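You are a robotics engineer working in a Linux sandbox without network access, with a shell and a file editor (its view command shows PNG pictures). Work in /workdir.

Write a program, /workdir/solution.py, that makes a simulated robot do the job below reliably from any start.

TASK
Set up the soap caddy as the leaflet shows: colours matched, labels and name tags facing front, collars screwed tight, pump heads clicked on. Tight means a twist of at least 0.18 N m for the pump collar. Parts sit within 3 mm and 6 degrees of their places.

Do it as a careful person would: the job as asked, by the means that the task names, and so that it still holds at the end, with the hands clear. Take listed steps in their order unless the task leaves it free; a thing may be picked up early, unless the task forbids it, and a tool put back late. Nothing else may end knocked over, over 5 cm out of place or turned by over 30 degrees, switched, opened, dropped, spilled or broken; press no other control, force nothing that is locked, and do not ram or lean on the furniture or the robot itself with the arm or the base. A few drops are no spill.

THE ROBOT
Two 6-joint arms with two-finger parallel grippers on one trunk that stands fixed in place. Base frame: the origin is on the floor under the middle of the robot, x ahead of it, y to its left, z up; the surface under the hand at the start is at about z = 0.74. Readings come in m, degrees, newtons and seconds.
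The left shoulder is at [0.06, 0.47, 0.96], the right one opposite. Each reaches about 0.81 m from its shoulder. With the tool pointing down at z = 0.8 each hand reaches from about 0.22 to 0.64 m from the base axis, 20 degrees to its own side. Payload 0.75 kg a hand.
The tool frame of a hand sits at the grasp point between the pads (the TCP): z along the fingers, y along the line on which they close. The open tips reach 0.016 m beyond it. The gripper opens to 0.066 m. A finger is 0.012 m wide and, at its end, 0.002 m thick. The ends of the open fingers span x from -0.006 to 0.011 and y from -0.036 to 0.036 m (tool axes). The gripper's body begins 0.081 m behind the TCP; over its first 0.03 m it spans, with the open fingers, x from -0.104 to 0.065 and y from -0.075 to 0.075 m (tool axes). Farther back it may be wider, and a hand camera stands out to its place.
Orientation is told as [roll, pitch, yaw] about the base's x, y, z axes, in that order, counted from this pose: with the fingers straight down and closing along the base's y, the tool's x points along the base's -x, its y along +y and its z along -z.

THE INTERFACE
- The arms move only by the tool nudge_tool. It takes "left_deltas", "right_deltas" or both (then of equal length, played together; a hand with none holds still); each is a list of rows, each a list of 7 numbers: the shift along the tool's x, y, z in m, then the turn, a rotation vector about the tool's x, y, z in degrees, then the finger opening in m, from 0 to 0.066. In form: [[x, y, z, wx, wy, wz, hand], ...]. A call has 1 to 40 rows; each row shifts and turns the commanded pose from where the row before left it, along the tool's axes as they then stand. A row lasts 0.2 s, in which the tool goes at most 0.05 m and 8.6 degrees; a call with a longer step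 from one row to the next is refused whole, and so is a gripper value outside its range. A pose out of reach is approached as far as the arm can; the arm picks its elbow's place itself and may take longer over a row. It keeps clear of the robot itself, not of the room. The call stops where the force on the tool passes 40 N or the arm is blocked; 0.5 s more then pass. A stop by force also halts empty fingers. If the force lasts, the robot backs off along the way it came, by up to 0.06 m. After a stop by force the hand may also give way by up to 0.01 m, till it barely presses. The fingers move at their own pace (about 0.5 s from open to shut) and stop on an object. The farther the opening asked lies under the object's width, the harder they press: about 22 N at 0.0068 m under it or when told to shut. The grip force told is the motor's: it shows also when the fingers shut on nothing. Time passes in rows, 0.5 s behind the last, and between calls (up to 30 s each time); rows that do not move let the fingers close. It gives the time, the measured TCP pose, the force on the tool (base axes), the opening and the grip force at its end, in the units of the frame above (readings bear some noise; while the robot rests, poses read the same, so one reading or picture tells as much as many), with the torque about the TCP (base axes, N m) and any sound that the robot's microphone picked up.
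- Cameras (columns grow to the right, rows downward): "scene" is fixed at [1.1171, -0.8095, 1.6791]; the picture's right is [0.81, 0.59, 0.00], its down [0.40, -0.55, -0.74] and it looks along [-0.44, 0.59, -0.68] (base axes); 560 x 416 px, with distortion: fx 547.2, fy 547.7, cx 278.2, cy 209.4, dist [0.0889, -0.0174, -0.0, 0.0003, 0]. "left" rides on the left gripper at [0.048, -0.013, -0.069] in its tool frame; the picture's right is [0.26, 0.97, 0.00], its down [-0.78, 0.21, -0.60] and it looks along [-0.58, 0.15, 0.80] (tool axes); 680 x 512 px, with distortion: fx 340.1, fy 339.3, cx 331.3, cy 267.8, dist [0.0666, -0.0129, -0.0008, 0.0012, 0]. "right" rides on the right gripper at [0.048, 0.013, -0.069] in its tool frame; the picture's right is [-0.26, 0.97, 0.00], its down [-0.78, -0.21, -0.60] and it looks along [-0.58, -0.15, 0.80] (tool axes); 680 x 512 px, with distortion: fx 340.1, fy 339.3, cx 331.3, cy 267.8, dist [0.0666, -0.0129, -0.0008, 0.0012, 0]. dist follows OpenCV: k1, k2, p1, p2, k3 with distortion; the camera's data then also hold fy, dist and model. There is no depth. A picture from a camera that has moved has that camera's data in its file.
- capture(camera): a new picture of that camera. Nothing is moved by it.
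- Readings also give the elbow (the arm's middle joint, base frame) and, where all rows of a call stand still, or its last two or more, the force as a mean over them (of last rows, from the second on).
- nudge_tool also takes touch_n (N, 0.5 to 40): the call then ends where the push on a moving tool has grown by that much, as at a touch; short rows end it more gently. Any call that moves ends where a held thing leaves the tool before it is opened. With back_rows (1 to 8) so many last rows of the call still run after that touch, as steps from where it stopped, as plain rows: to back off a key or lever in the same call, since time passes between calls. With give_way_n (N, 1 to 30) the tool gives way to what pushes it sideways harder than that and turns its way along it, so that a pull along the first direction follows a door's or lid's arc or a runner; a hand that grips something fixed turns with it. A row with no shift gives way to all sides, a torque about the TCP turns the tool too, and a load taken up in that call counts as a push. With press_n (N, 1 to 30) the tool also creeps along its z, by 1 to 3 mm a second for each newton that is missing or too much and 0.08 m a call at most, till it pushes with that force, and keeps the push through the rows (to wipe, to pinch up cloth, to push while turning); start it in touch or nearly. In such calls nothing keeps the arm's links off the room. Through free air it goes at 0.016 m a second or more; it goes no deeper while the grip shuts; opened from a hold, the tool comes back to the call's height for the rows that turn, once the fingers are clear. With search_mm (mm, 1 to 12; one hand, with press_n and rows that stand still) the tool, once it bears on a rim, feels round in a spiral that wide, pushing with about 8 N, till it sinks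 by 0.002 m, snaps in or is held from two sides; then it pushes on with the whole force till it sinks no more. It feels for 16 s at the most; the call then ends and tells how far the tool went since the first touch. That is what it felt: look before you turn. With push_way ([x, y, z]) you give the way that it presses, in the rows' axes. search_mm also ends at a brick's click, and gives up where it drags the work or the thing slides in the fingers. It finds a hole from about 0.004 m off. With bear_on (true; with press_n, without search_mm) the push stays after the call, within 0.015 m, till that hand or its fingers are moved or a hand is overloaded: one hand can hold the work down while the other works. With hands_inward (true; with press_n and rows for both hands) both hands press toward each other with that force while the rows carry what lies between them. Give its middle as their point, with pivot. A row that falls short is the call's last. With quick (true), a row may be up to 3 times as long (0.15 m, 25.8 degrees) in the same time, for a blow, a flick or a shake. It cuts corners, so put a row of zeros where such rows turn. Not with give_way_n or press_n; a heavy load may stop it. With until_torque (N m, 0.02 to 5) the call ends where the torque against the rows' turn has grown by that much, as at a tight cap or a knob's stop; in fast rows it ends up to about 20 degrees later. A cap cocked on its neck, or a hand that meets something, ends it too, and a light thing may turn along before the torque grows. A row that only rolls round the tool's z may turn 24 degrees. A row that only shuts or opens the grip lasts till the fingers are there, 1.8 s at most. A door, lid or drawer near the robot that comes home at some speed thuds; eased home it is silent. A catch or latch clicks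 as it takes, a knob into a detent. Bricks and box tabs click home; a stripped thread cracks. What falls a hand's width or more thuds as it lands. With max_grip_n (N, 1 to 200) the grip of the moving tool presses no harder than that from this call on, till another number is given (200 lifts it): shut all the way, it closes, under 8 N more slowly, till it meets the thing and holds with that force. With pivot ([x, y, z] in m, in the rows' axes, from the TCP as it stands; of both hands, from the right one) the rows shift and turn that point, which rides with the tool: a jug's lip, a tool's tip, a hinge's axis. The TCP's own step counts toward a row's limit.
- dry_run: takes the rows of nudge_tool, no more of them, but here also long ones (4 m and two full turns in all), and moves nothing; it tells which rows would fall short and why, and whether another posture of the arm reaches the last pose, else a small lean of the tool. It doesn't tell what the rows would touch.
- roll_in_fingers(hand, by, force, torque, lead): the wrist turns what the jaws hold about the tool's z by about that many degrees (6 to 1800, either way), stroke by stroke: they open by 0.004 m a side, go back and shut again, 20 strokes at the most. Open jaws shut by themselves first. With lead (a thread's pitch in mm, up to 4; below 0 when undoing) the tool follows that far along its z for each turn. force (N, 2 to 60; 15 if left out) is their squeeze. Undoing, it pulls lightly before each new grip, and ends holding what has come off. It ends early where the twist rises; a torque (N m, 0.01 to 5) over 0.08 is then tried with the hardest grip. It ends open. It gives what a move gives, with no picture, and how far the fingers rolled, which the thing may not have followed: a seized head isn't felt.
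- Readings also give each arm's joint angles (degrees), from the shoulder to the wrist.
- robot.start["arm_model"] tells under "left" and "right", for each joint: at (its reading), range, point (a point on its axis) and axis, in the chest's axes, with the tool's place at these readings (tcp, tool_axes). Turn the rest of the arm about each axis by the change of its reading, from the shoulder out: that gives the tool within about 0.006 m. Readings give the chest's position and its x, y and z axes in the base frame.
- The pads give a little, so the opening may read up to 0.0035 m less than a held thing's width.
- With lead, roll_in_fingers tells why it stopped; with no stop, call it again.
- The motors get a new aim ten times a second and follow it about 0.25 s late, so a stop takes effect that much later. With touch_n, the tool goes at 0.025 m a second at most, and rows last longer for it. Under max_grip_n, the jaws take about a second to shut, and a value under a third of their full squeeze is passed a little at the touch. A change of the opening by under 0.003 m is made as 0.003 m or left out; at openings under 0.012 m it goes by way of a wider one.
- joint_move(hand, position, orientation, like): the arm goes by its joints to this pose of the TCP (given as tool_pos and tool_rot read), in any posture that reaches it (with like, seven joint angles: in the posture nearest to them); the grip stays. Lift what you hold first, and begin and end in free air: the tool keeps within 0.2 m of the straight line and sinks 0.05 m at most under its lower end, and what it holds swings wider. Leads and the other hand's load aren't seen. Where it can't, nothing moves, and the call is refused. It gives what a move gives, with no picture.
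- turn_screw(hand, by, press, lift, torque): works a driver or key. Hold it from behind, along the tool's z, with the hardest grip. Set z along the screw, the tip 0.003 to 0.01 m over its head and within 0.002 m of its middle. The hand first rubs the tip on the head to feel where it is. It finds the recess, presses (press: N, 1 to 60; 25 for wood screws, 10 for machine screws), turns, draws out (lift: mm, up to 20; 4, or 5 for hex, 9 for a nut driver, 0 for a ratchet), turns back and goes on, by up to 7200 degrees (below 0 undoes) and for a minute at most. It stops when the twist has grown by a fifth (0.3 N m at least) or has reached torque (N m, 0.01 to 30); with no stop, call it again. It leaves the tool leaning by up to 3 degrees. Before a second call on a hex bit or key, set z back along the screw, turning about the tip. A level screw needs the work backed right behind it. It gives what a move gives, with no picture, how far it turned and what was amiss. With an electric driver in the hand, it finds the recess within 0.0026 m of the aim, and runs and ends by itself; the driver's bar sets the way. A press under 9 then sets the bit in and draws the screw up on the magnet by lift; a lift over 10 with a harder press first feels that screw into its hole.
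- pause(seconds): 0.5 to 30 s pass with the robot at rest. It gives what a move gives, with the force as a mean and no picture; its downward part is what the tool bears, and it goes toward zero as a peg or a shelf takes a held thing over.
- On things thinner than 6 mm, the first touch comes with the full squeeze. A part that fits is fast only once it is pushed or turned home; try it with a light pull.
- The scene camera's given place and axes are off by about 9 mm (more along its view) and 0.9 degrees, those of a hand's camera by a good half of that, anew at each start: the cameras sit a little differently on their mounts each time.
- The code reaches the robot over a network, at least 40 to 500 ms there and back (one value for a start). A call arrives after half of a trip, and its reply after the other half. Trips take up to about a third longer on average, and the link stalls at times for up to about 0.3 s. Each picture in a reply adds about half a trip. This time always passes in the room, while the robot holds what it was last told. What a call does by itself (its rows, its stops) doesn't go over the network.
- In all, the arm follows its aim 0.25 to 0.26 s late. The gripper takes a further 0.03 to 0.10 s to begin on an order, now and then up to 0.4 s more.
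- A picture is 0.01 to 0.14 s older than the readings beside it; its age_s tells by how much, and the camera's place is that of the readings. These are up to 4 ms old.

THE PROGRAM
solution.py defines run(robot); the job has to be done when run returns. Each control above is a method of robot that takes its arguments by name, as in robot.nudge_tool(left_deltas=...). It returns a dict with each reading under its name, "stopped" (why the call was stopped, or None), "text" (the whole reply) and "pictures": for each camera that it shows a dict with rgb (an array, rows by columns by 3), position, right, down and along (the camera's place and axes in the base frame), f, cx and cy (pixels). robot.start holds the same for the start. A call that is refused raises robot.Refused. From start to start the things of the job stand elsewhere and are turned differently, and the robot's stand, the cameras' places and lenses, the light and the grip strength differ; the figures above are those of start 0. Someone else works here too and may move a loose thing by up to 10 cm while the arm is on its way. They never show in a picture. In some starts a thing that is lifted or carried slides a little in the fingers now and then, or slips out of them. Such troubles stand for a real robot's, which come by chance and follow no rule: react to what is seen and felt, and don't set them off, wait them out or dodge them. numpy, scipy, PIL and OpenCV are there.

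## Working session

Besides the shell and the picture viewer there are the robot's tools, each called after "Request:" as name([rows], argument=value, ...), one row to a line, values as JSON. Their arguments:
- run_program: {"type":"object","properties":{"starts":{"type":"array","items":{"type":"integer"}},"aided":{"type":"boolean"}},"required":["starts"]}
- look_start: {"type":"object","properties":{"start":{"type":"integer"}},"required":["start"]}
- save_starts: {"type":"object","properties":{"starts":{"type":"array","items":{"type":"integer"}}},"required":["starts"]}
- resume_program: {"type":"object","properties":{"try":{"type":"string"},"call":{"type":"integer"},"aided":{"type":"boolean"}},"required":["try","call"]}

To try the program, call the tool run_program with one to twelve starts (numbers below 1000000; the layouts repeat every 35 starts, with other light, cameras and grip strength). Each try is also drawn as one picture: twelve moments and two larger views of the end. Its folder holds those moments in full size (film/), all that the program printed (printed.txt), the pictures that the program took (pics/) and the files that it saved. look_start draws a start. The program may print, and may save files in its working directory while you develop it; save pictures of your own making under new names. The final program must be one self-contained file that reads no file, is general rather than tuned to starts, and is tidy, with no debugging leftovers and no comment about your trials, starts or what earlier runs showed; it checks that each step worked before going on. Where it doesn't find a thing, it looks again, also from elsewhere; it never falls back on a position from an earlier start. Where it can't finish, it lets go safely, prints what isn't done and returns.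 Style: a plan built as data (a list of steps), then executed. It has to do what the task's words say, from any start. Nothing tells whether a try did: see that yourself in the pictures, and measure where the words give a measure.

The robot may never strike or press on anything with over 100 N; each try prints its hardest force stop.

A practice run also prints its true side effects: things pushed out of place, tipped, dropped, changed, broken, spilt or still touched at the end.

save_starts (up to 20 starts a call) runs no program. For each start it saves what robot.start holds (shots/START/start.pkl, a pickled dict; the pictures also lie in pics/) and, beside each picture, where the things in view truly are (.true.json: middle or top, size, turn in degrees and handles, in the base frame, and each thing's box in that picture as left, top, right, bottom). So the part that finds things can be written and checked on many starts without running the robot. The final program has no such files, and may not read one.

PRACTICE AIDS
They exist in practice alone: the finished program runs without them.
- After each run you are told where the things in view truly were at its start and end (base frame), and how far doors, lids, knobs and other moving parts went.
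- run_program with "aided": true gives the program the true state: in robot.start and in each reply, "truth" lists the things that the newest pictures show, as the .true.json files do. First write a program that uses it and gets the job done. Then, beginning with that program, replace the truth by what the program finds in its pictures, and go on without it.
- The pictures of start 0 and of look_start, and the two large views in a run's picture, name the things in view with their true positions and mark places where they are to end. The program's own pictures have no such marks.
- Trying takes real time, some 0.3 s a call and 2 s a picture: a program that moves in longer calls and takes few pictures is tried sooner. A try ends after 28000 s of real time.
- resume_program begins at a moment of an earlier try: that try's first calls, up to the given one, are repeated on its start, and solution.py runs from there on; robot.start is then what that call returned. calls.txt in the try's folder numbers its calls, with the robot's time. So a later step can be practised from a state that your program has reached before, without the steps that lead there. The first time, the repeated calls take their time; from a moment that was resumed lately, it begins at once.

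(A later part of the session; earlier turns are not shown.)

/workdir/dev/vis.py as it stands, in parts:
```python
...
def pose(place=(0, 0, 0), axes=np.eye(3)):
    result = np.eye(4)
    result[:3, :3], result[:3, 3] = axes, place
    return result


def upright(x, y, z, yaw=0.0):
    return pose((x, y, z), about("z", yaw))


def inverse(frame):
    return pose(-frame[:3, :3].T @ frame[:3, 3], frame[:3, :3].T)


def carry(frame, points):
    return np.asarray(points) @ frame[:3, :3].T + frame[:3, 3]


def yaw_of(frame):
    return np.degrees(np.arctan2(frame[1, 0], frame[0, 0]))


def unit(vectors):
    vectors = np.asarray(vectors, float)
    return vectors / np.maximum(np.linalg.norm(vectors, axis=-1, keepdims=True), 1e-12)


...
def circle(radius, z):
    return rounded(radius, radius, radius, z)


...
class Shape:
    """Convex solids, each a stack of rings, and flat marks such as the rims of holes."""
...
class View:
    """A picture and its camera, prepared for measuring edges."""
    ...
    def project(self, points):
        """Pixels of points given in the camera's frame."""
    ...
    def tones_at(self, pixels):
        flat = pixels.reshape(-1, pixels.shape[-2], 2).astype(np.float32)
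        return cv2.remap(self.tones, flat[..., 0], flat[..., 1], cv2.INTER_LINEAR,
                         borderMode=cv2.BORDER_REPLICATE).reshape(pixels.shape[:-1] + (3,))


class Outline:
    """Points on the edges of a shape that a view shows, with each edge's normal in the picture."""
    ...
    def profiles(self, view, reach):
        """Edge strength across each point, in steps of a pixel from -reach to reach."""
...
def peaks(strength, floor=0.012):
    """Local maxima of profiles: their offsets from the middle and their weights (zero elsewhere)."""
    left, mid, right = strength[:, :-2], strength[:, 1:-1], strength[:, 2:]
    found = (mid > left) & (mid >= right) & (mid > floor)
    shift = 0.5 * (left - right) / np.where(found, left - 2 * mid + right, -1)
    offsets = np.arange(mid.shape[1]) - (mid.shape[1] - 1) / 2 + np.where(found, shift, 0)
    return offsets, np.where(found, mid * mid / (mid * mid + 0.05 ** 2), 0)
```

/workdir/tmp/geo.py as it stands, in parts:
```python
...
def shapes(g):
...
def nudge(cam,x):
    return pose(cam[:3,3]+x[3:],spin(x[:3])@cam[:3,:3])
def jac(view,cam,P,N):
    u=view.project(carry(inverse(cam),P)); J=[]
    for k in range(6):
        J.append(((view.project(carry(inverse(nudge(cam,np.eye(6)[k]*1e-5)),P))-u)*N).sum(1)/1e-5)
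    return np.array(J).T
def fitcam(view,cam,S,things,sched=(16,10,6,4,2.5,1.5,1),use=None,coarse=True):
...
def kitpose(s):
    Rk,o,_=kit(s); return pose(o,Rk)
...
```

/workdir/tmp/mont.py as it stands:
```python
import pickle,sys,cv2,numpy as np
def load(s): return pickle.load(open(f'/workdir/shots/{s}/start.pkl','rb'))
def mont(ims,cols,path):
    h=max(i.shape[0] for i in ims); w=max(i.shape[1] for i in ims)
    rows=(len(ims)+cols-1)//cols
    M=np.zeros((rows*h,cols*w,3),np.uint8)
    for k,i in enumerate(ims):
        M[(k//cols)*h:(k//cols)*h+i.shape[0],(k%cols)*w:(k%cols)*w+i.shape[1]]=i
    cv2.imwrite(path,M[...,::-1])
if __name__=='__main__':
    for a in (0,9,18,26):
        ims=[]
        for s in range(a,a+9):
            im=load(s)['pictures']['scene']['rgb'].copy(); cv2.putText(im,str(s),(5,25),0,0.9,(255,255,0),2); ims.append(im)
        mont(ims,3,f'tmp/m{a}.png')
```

View /workdir/tmp/a.png

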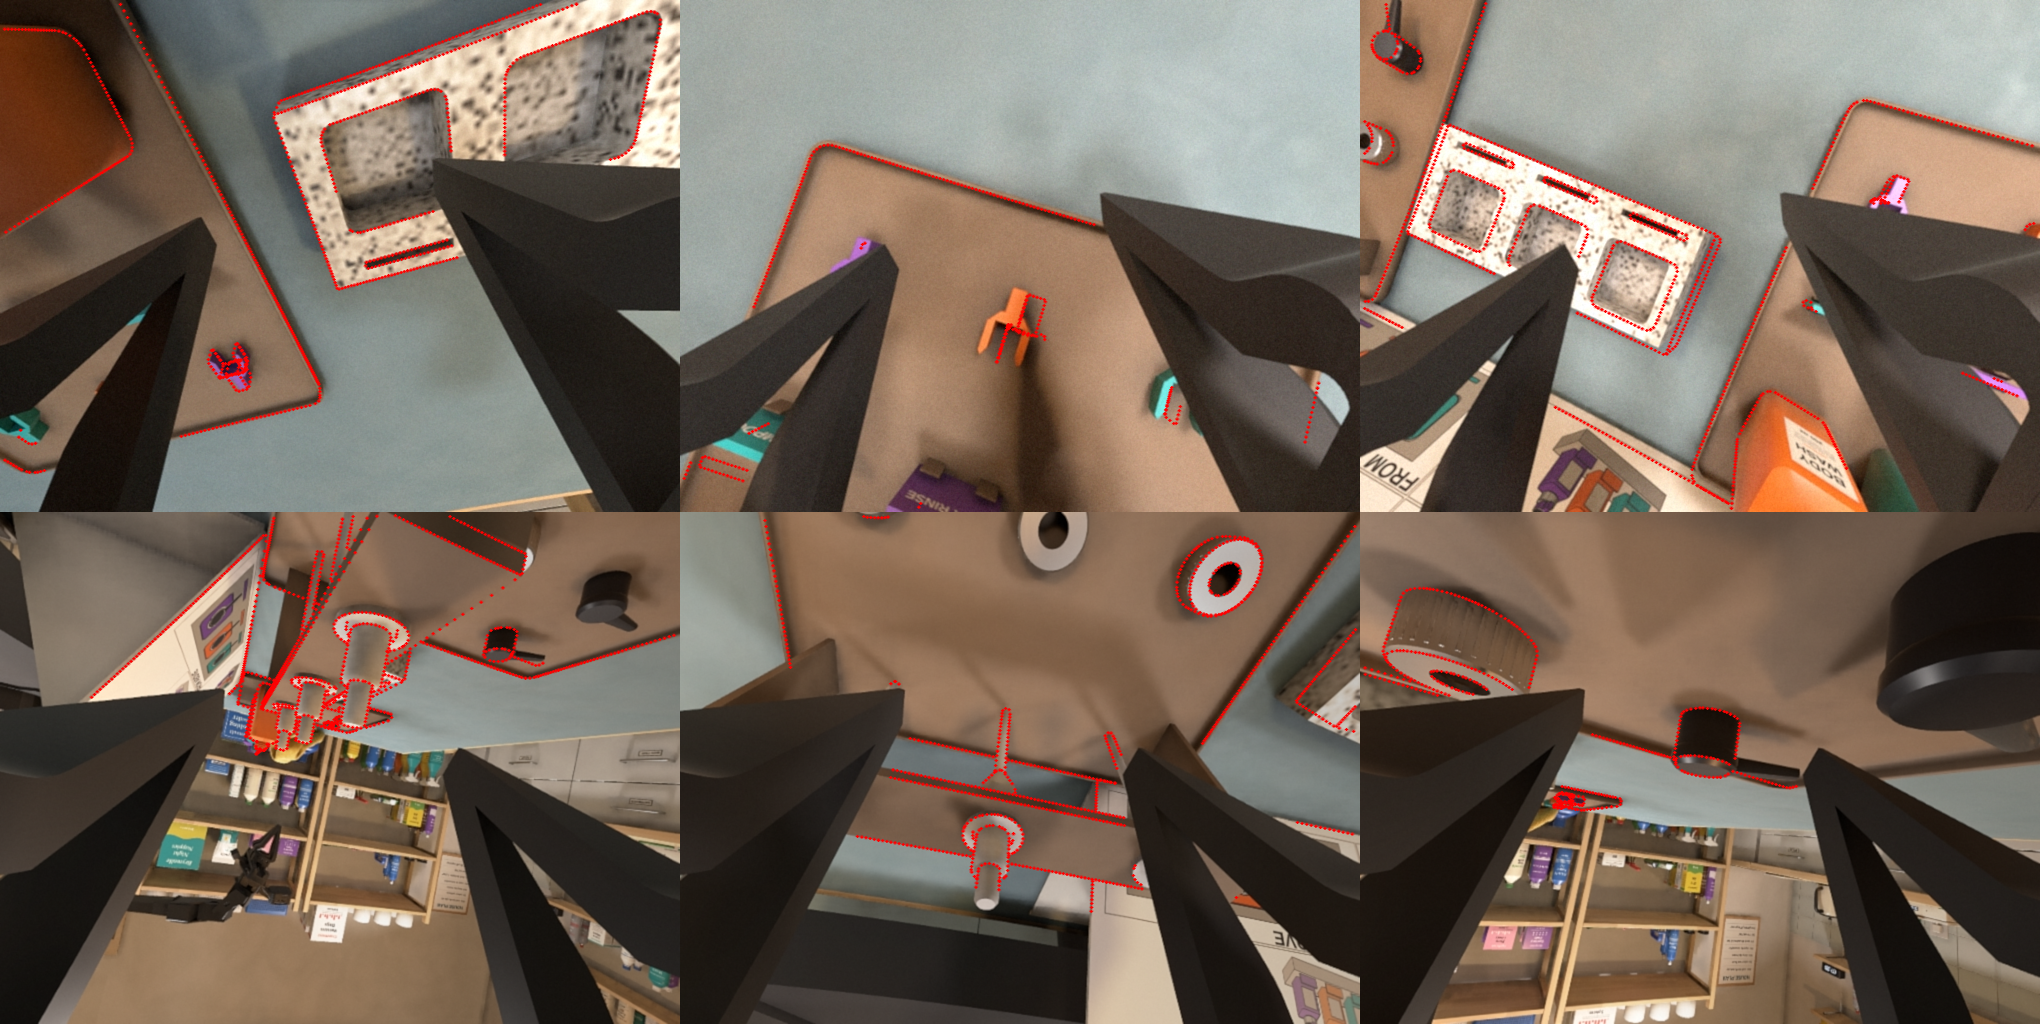

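```bash
cd /workdir; cat > tmp/t1.py <<'E'
from geo import *
import json
V=pickle.load(open('tmp/V2.pkl','rb')); d={(v.s if v.side!='scene' else -1,v.name):v for v in V}
def crop(k,x,y,w,h,W=500): 
    im=d[k].rgb[y:y+h,x:x+w]; return cv2.resize(im,None,fx=W/w,fy=W/w,interpolation=cv2.INTER_CUBIC)
mont([crop((7,'clip_top2'),280,275,100,100),crop((0,'clips_lo'),285,170,120,120),crop((7,'tag_front'),400,392,120,120),crop((0,'bottles'),235,20,130,130),
 crop((0,'leaf1'),20,30,110,110),crop((0,'caddy'),345,200,120,120),crop((0,'leaf3'),330,220,150,150)[::-1,::-1],crop((0,'leaf1'),295,385,130,127)[::-1,::-1]],4,'tmp/a.png')
G=json.load(open('tmp/G.json')); S,things=shapes(G)
for s in range(35):
    v=View(load(s)['pictures']['scene']); K=kitpose(s)
    cam,q,n=fitcam(v,inverse(K)@v.camera,S,things[1:],sched=(4,3,2,1.5,1))
    # caddy alone: 3 dof
    T=things[0][1]
    for sg in (4,3,2,1.5,1,1):
        o=Outline(v,S['caddy'],inverse(cam)@T); off,w=peaks(o.profiles(v,int(2.5*sg+2)))
        f=lambda x:((v.project(carry(inverse(cam)@T@upright(x[0],x[1],0,x[2]),o.points))-o.pixels)*o.normals).sum(1)
        J=np.array([f(np.eye(3)[k]*1e-5)/1e-5 for k in range(3)]).T; x=np.zeros(3)
        for it in range(6):
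            r=off-(J@x)[:,None]; ww=w*np.exp(-.5*(r/sg)**2); ww/=ww.sum(1,keepdims=True)+.15; W=ww.sum(1)
            x+=np.linalg.solve(J.T@(J*W[:,None]),J.T@(ww*r).sum(1))
        T=T@upright(x[0],x[1],0,x[2])
    print(s,(T[:2,3]*1000).round(1),round(yaw_of(T),1),round(W.mean(),2),end=' | ')
E
python3 tmp/t1.py
```

```text
0 [29.7  0. ] 0.1 0.8 | 1 [34.2  5.5] -0.3 0.81 | 2 [29.8  0.6] 0.1 0.84 | 3 [30.2 -4.3] -2.5 0.82 | 4 [26.7  3.7] -1.0 0.84 | 5 [29.5 -4.2] -0.6 0.78 | 6 [27.9  8.2] -2.5 0.82 | 7 [28.9 12.1] 0.4 0.83 | 8 [30.7 -4.9] -0.4 0.76 | 9 [17.3  0.7] 0.7 0.77 | 10 [29.1  3.4] -0.2 0.75 | 11 [38.4  8.6] -0.2 0.83 | 12 [35.3 -7.4] 1.6 0.75 | 13 [37.2 -7.7] -0.2 0.84 | 14 [37.1 10.7] 0.3 0.81 | 15 [35.   8.8] 0.3 0.82 | 16 [20.9 12. ] -0.8 0.81 | 17 [33.7 11.7] -0.7 0.82 | 18 [40.8 12. ] -0.5 0.83 | 19 [33.9 -7.4] -0.1 0.76 | 20 [30.8 -5.7] 0.7 0.81 | 21 [22.6  6.2] -0.7 0.82 | 22 [28.2 -5.5] 0.3 0.8 | 23 [28.9  7.2] 0.2 0.82 | 24 [36.2 -3.3] -0.4 0.8 | 25 [26.1  3.1] -0.1 0.82 | 26 [28.9 -1.2] -1.7 0.77 | 27 [38.8 -8.8] 1.0 0.82 | 28 [20.9 10.5] -1.5 0.79 | 29 [23.5  8.1] -0.8 0.82 | 30 [32.7 -9.7] 1.3 0.74 | 31 [28.6  7.2] -1.8 0.74 | 32 [31.9  6.9] -0.6 0.82 | 33 [29.4  0.1] 0.3 0.79 | 34 [29.7  0.6] 0.1 0.8 | 
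```

View /workdir/tmp/a.png

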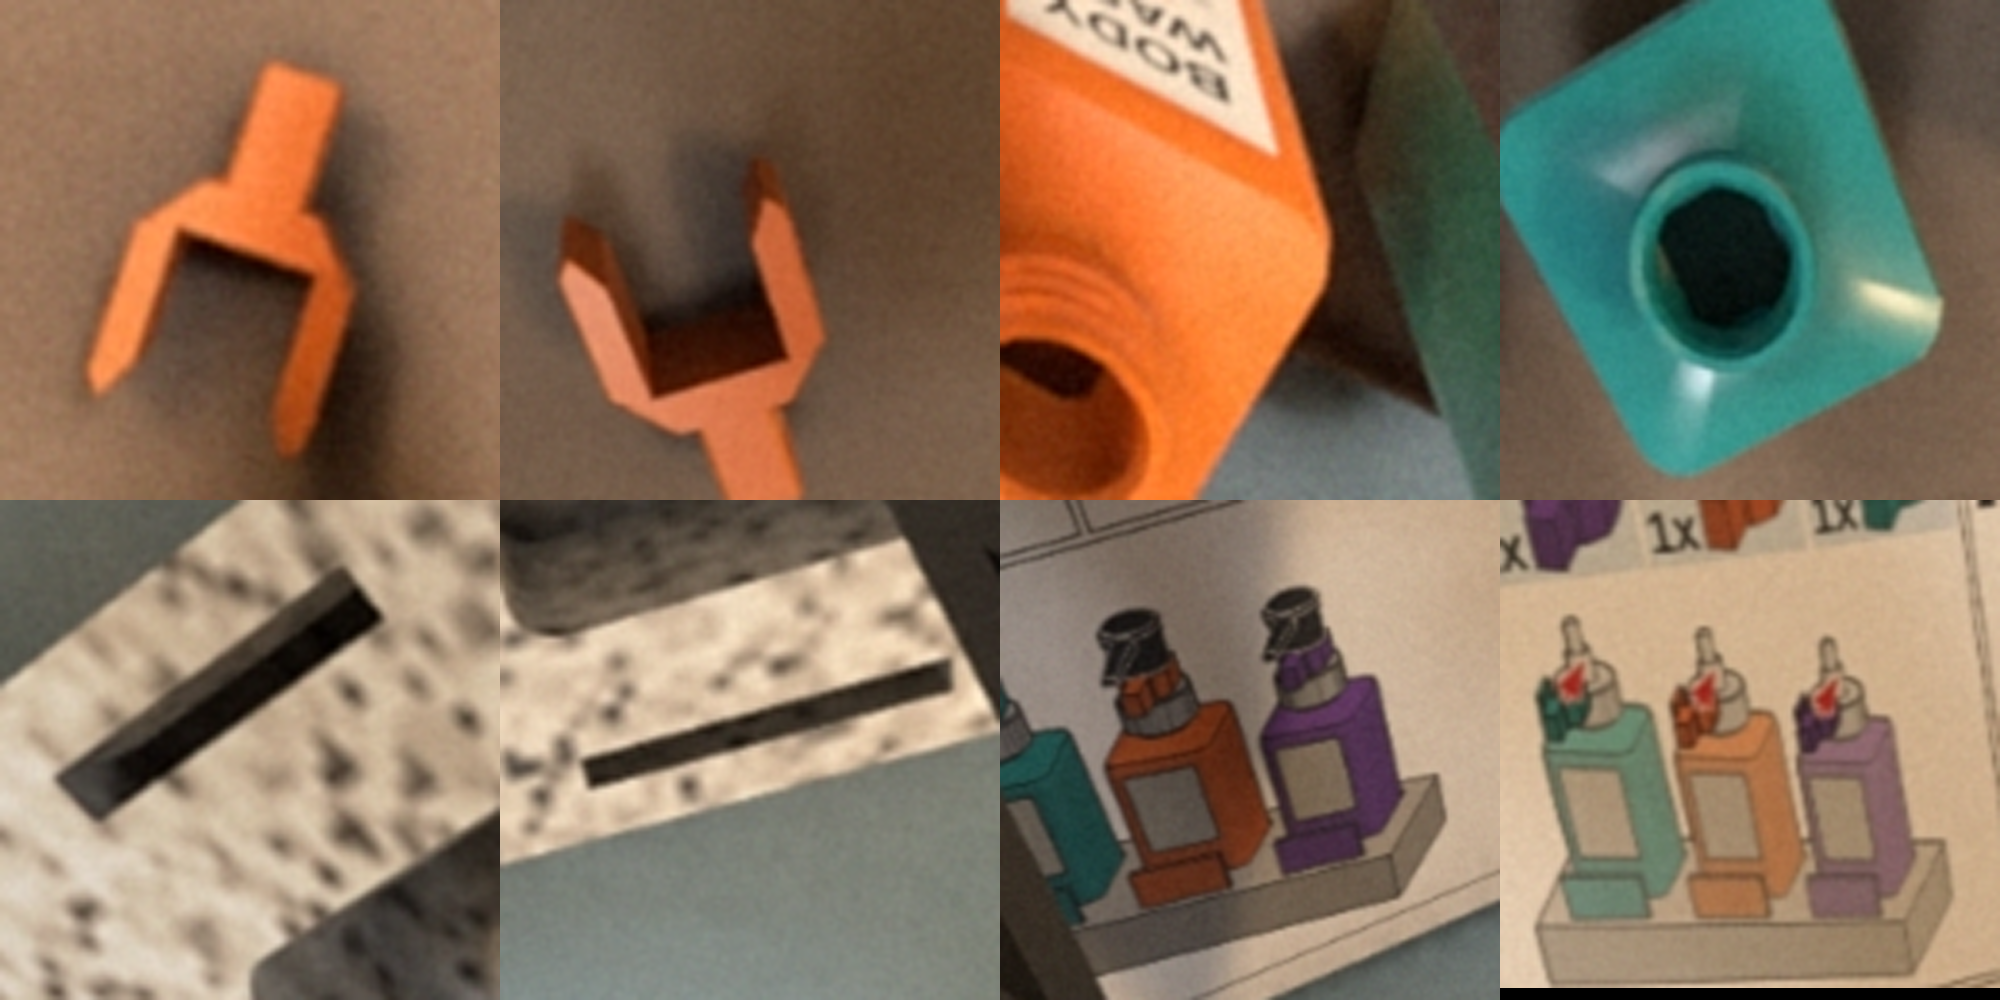

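```bash
cd /workdir; cat > tmp/fing.py <<'E'
from geo import *
import json
from c import rpy
F=dict(xa0=-0.004,xb0=0.008,t0=0.002,xa1=-0.016,xb1=0.019,t1=0.028,xa2=-0.016,xb2=0.019)
def fingers(g,w):
    g=type('g',(),g); out=[]
    for s in (1,-1):
        base=np.array([(g.xb2,w/2+g.t1,-.04),(g.xa2,w/2+g.t1,-.04),(g.xa1,w/2,-.04),(g.xb1,w/2,-.04)])
        tip=np.array([(g.xb0,w/2+g.t0,.016),(g.xa0,w/2+g.t0,.016),(g.xa0,w/2,.016),(g.xb0,w/2,.016)])
        base=tip+(base-tip)*1.3
        out.append([r[::s]*[1,s,1] for r in(base,tip)])
    return Shape(out,creases=False)
def mount(side):
    s=1 if side=='right' else -1
    z=unit([-0.5768,-0.153*s,0.8024]); x=unit([-0.2563*s,0.9666,0]); x=unit(x-z*(x@z))
    return pose((0.048,0.0128*s,-0.0702),np.array([x,np.cross(z,x),z]).T)
def fo(v,cam,sh):
    o=Outline(v,sh,inverse(cam)); k=(o.points[:,2]>-0.025)
    for a in ('edge','along','points','is_mark','is_rim','pixels','normals'): setattr(o,a,getattr(o,a)[k])
    return o
def prof(v,o,reach):
    steps=np.arange(-reach-1,reach+2); lines=o.pixels[:,None]+steps[:,None]*o.normals[:,None]
    t=v.tones_at(lines)[...,0]; s=np.maximum((t[:,2:]-t[:,:-2])/2,0)
    s=np.where(s>0.06,s,s*0.1)
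    return s
if __name__=='__main__':
    V=[]
    for s in range(35):
        d=load(s)
        for side in('left','right'):
            v=View(d['pictures'][side]); v.rgb0=None; v.side=side; v.w=d[side+'_gripper_width']; v.cam=mount(side); v.tot=np.zeros(6); v.s=s; V.append(v)
    keys=list(F); n=len(keys)
    for sg in (30,25,20,15,12,10,8,6,4,3,2,2,1.5,1,1):
        sh=fingers(F,.0659); pert=[fingers({**F,k:F[k]+1e-5},.0659) for k in keys]; data=[]
        for v in V:
            o=fo(v,v.cam,sh); pts=lambda S:S.start[o.edge]*(1-o.along[:,None])+S.end[o.edge]*o.along[:,None]
            inv=inverse(v.cam)
            Jg=np.array([((v.project(carry(inv,pts(p)))-o.pixels)*o.normals).sum(1)/1e-5 for p in pert]).T
            data.append((jac(v,v.cam,o.points,o.normals),Jg,*peaks(prof(v,o,int(2.5*sg+2)))))
        x=np.zeros(n+6*len(V)); tot=np.r_[np.zeros(n),np.concatenate([v.tot for v in V])]
        for it in range(4):
            H=np.diag(np.r_[np.full(n,1/.004**2),np.tile(1/np.array([.006]*3+[.003]*3)**2,len(V))]); b=-H@(x+tot); Ws=[]
            for j,(Jc,Jg,off,w) in enumerate(data):
                idx=np.r_[np.arange(n),n+6*j+np.arange(6)]; J=np.hstack([Jg,Jc])
                r=off-(J@x[idx])[:,None]; ww=w*np.exp(-.5*(r/sg)**2); ww/=ww.sum(1,keepdims=True)+.15
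                W=ww.sum(1); H[np.ix_(idx,idx)]+=J.T@(J*W[:,None])/sg**2/4; b[idx]+=J.T@(ww*r).sum(1)/sg**2/4; Ws.append(W.mean())
            x+=np.linalg.solve(H,b)
        for i,k in enumerate(keys): F[k]+=x[i]
        for j,v in enumerate(V): v.cam=nudge(v.cam,x[n+6*j:n+6*j+6]); v.tot+=x[n+6*j:n+6*j+6]; v.q=Ws[j]
        print(sg,np.mean(Ws).round(3),{k:round(float(a)*1000,2) for k,a in F.items()})
    T=np.array([v.tot for v in V])*np.r_[[57.3]*3,[1000]*3]
    print('left',T[::2].mean(0),T[::2].std(0)); print('right',T[1::2].mean(0),T[1::2].std(0)); print(np.array([v.q for v in V]).round(2))
    ims=[]
    for v in V[:6]:
        im=v.rgb.copy(); im=(255*(im/255.)**0.6).astype(np.uint8)
        for p in fo(v,v.cam,fingers(F,.0659)).pixels: cv2.circle(im,tuple((p*8).astype(int)),8,(255,0,0),-1,cv2.LINE_AA,3)
        ims.append(im)
    mont(ims,3,'tmp/a.png'); json.dump(F,open('tmp/F.json','w'))
E
time python3 tmp/fing.py
```

```text
30 0.891 {'xa0': -5.62, 'xb0': 9.27, 't0': -1.68, 'xa1': -6.2, 'xb1': 19.0, 't1': 22.91, 'xa2': -16.0, 'xb2': 22.33}
25 0.801 {'xa0': -5.81, 'xb0': 11.16, 't0': -7.68, 'xa1': -6.2, 'xb1': 19.0, 't1': 15.52, 'xa2': -16.0, 'xb2': 24.36}
20 0.517 {'xa0': -5.81, 'xb0': 12.77, 't0': -9.26, 'xa1': -6.2, 'xb1': 19.0, 't1': 15.11, 'xa2': -16.0, 'xb2': 23.91}
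15 0.47 {'xa0': -9.57, 'xb0': 13.65, 't0': -9.53, 'xa1': -6.2, 'xb1': 19.0, 't1': 14.4, 'xa2': -16.07, 'xb2': 24.09}
12 0.448 {'xa0': -8.82, 'xb0': 14.08, 't0': -9.29, 'xa1': -6.2, 'xb1': 19.0, 't1': 13.88, 'xa2': -16.05, 'xb2': 24.51}
10 0.435 {'xa0': -9.39, 'xb0': 13.94, 't0': -9.04, 'xa1': -6.2, 'xb1': 19.0, 't1': 13.41, 'xa2': -15.91, 'xb2': 24.8}
8 0.412 {'xa0': -10.18, 'xb0': 13.79, 't0': -8.96, 'xa1': -6.2, 'xb1': 19.0, 't1': 13.11, 'xa2': -15.64, 'xb2': 25.29}
6 0.385 {'xa0': -10.19, 'xb0': 13.77, 't0': -8.83, 'xa1': -6.2, 'xb1': 19.0, 't1': 13.01, 'xa2': -15.46, 'xb2': 26.61}
4 0.352 {'xa0': -10.31, 'xb0': 13.77, 't0': -8.85, 'xa1': -6.2, 'xb1': 19.0, 't1': 12.69, 'xa2': -15.52, 'xb2': 28.32}
3 0.332 {'xa0': -10.64, 'xb0': 13.8, 't0': -8.86, 'xa1': -6.2, 'xb1': 19.0, 't1': 12.26, 'xa2': -15.48, 'xb2': 29.84}
2 0.306 {'xa0': -11.07, 'xb0': 13.73, 't0': -8.87, 'xa1': -6.2, 'xb1': 19.0, 't1': 11.49, 'xa2': -15.63, 'xb2': 31.83}
2 0.302 {'xa0': -11.6, 'xb0': 13.67, 't0': -8.84, 'xa1': -6.2, 'xb1': 19.0, 't1': 10.91, 'xa2': -15.47, 'xb2': 32.68}
1.5 0.284 {'xa0': -11.5, 'xb0': 13.77, 't0': -8.81, 'xa1': -6.2, 'xb1': 19.0, 't1': 10.17, 'xa2': -15.58, 'xb2': 33.79}
1 0.26 {'xa0': -11.22, 'xb0': 13.75, 't0': -8.83, 'xa1': -6.2, 'xb1': 19.0, 't1': 7.51, 'xa2': -17.48, 'xb2': 34.02}
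1 0.258 {'xa0': -11.02, 'xb0': 13.75, 't0': -8.78, 'xa1': -6.2, 'xb1': 19.0, 't1': 5.95, 'xa2': -17.86, 'xb2': 34.21}
left [-0.0142  0.0222  0.024   1.1071  0.0523 -0.2897] [0.0868 0.0706 0.098  2.8543 3.7158 3.019 ]
right [ 0.0099 -0.0162  0.0412 -1.1071 -1.2128  0.8852] [0.0829 0.0824 0.1491 3.4665 3.8103 2.4181]
[0.14 0.39 0.17 0.36 0.24 0.38 0.31 0.38 0.19 0.37 0.23 0.22 0.12 0.24 0.19 0.21 0.09 0.31 0.36 0.12 0.37 0.12 0.24 0.11 0.14 0.32 0.17 0.52 0.15 0.29 0.31 0.16 0.58 0.23 0.42 0.15 0.33 0.24 0.1
 0.31 0.15 0.3  0.19 0.19 0.4  0.22 0.16 0.32 0.33 0.28 0.18 0.2  0.15 0.21 0.57 0.4  0.23 0.46 0.23 0.17 0.33 0.12 0.05 0.32 0.16 0.19 0.21 0.31 0.57 0.15]
real	0m3.371s
user	0m3.298s
sys	0m0.268s
```

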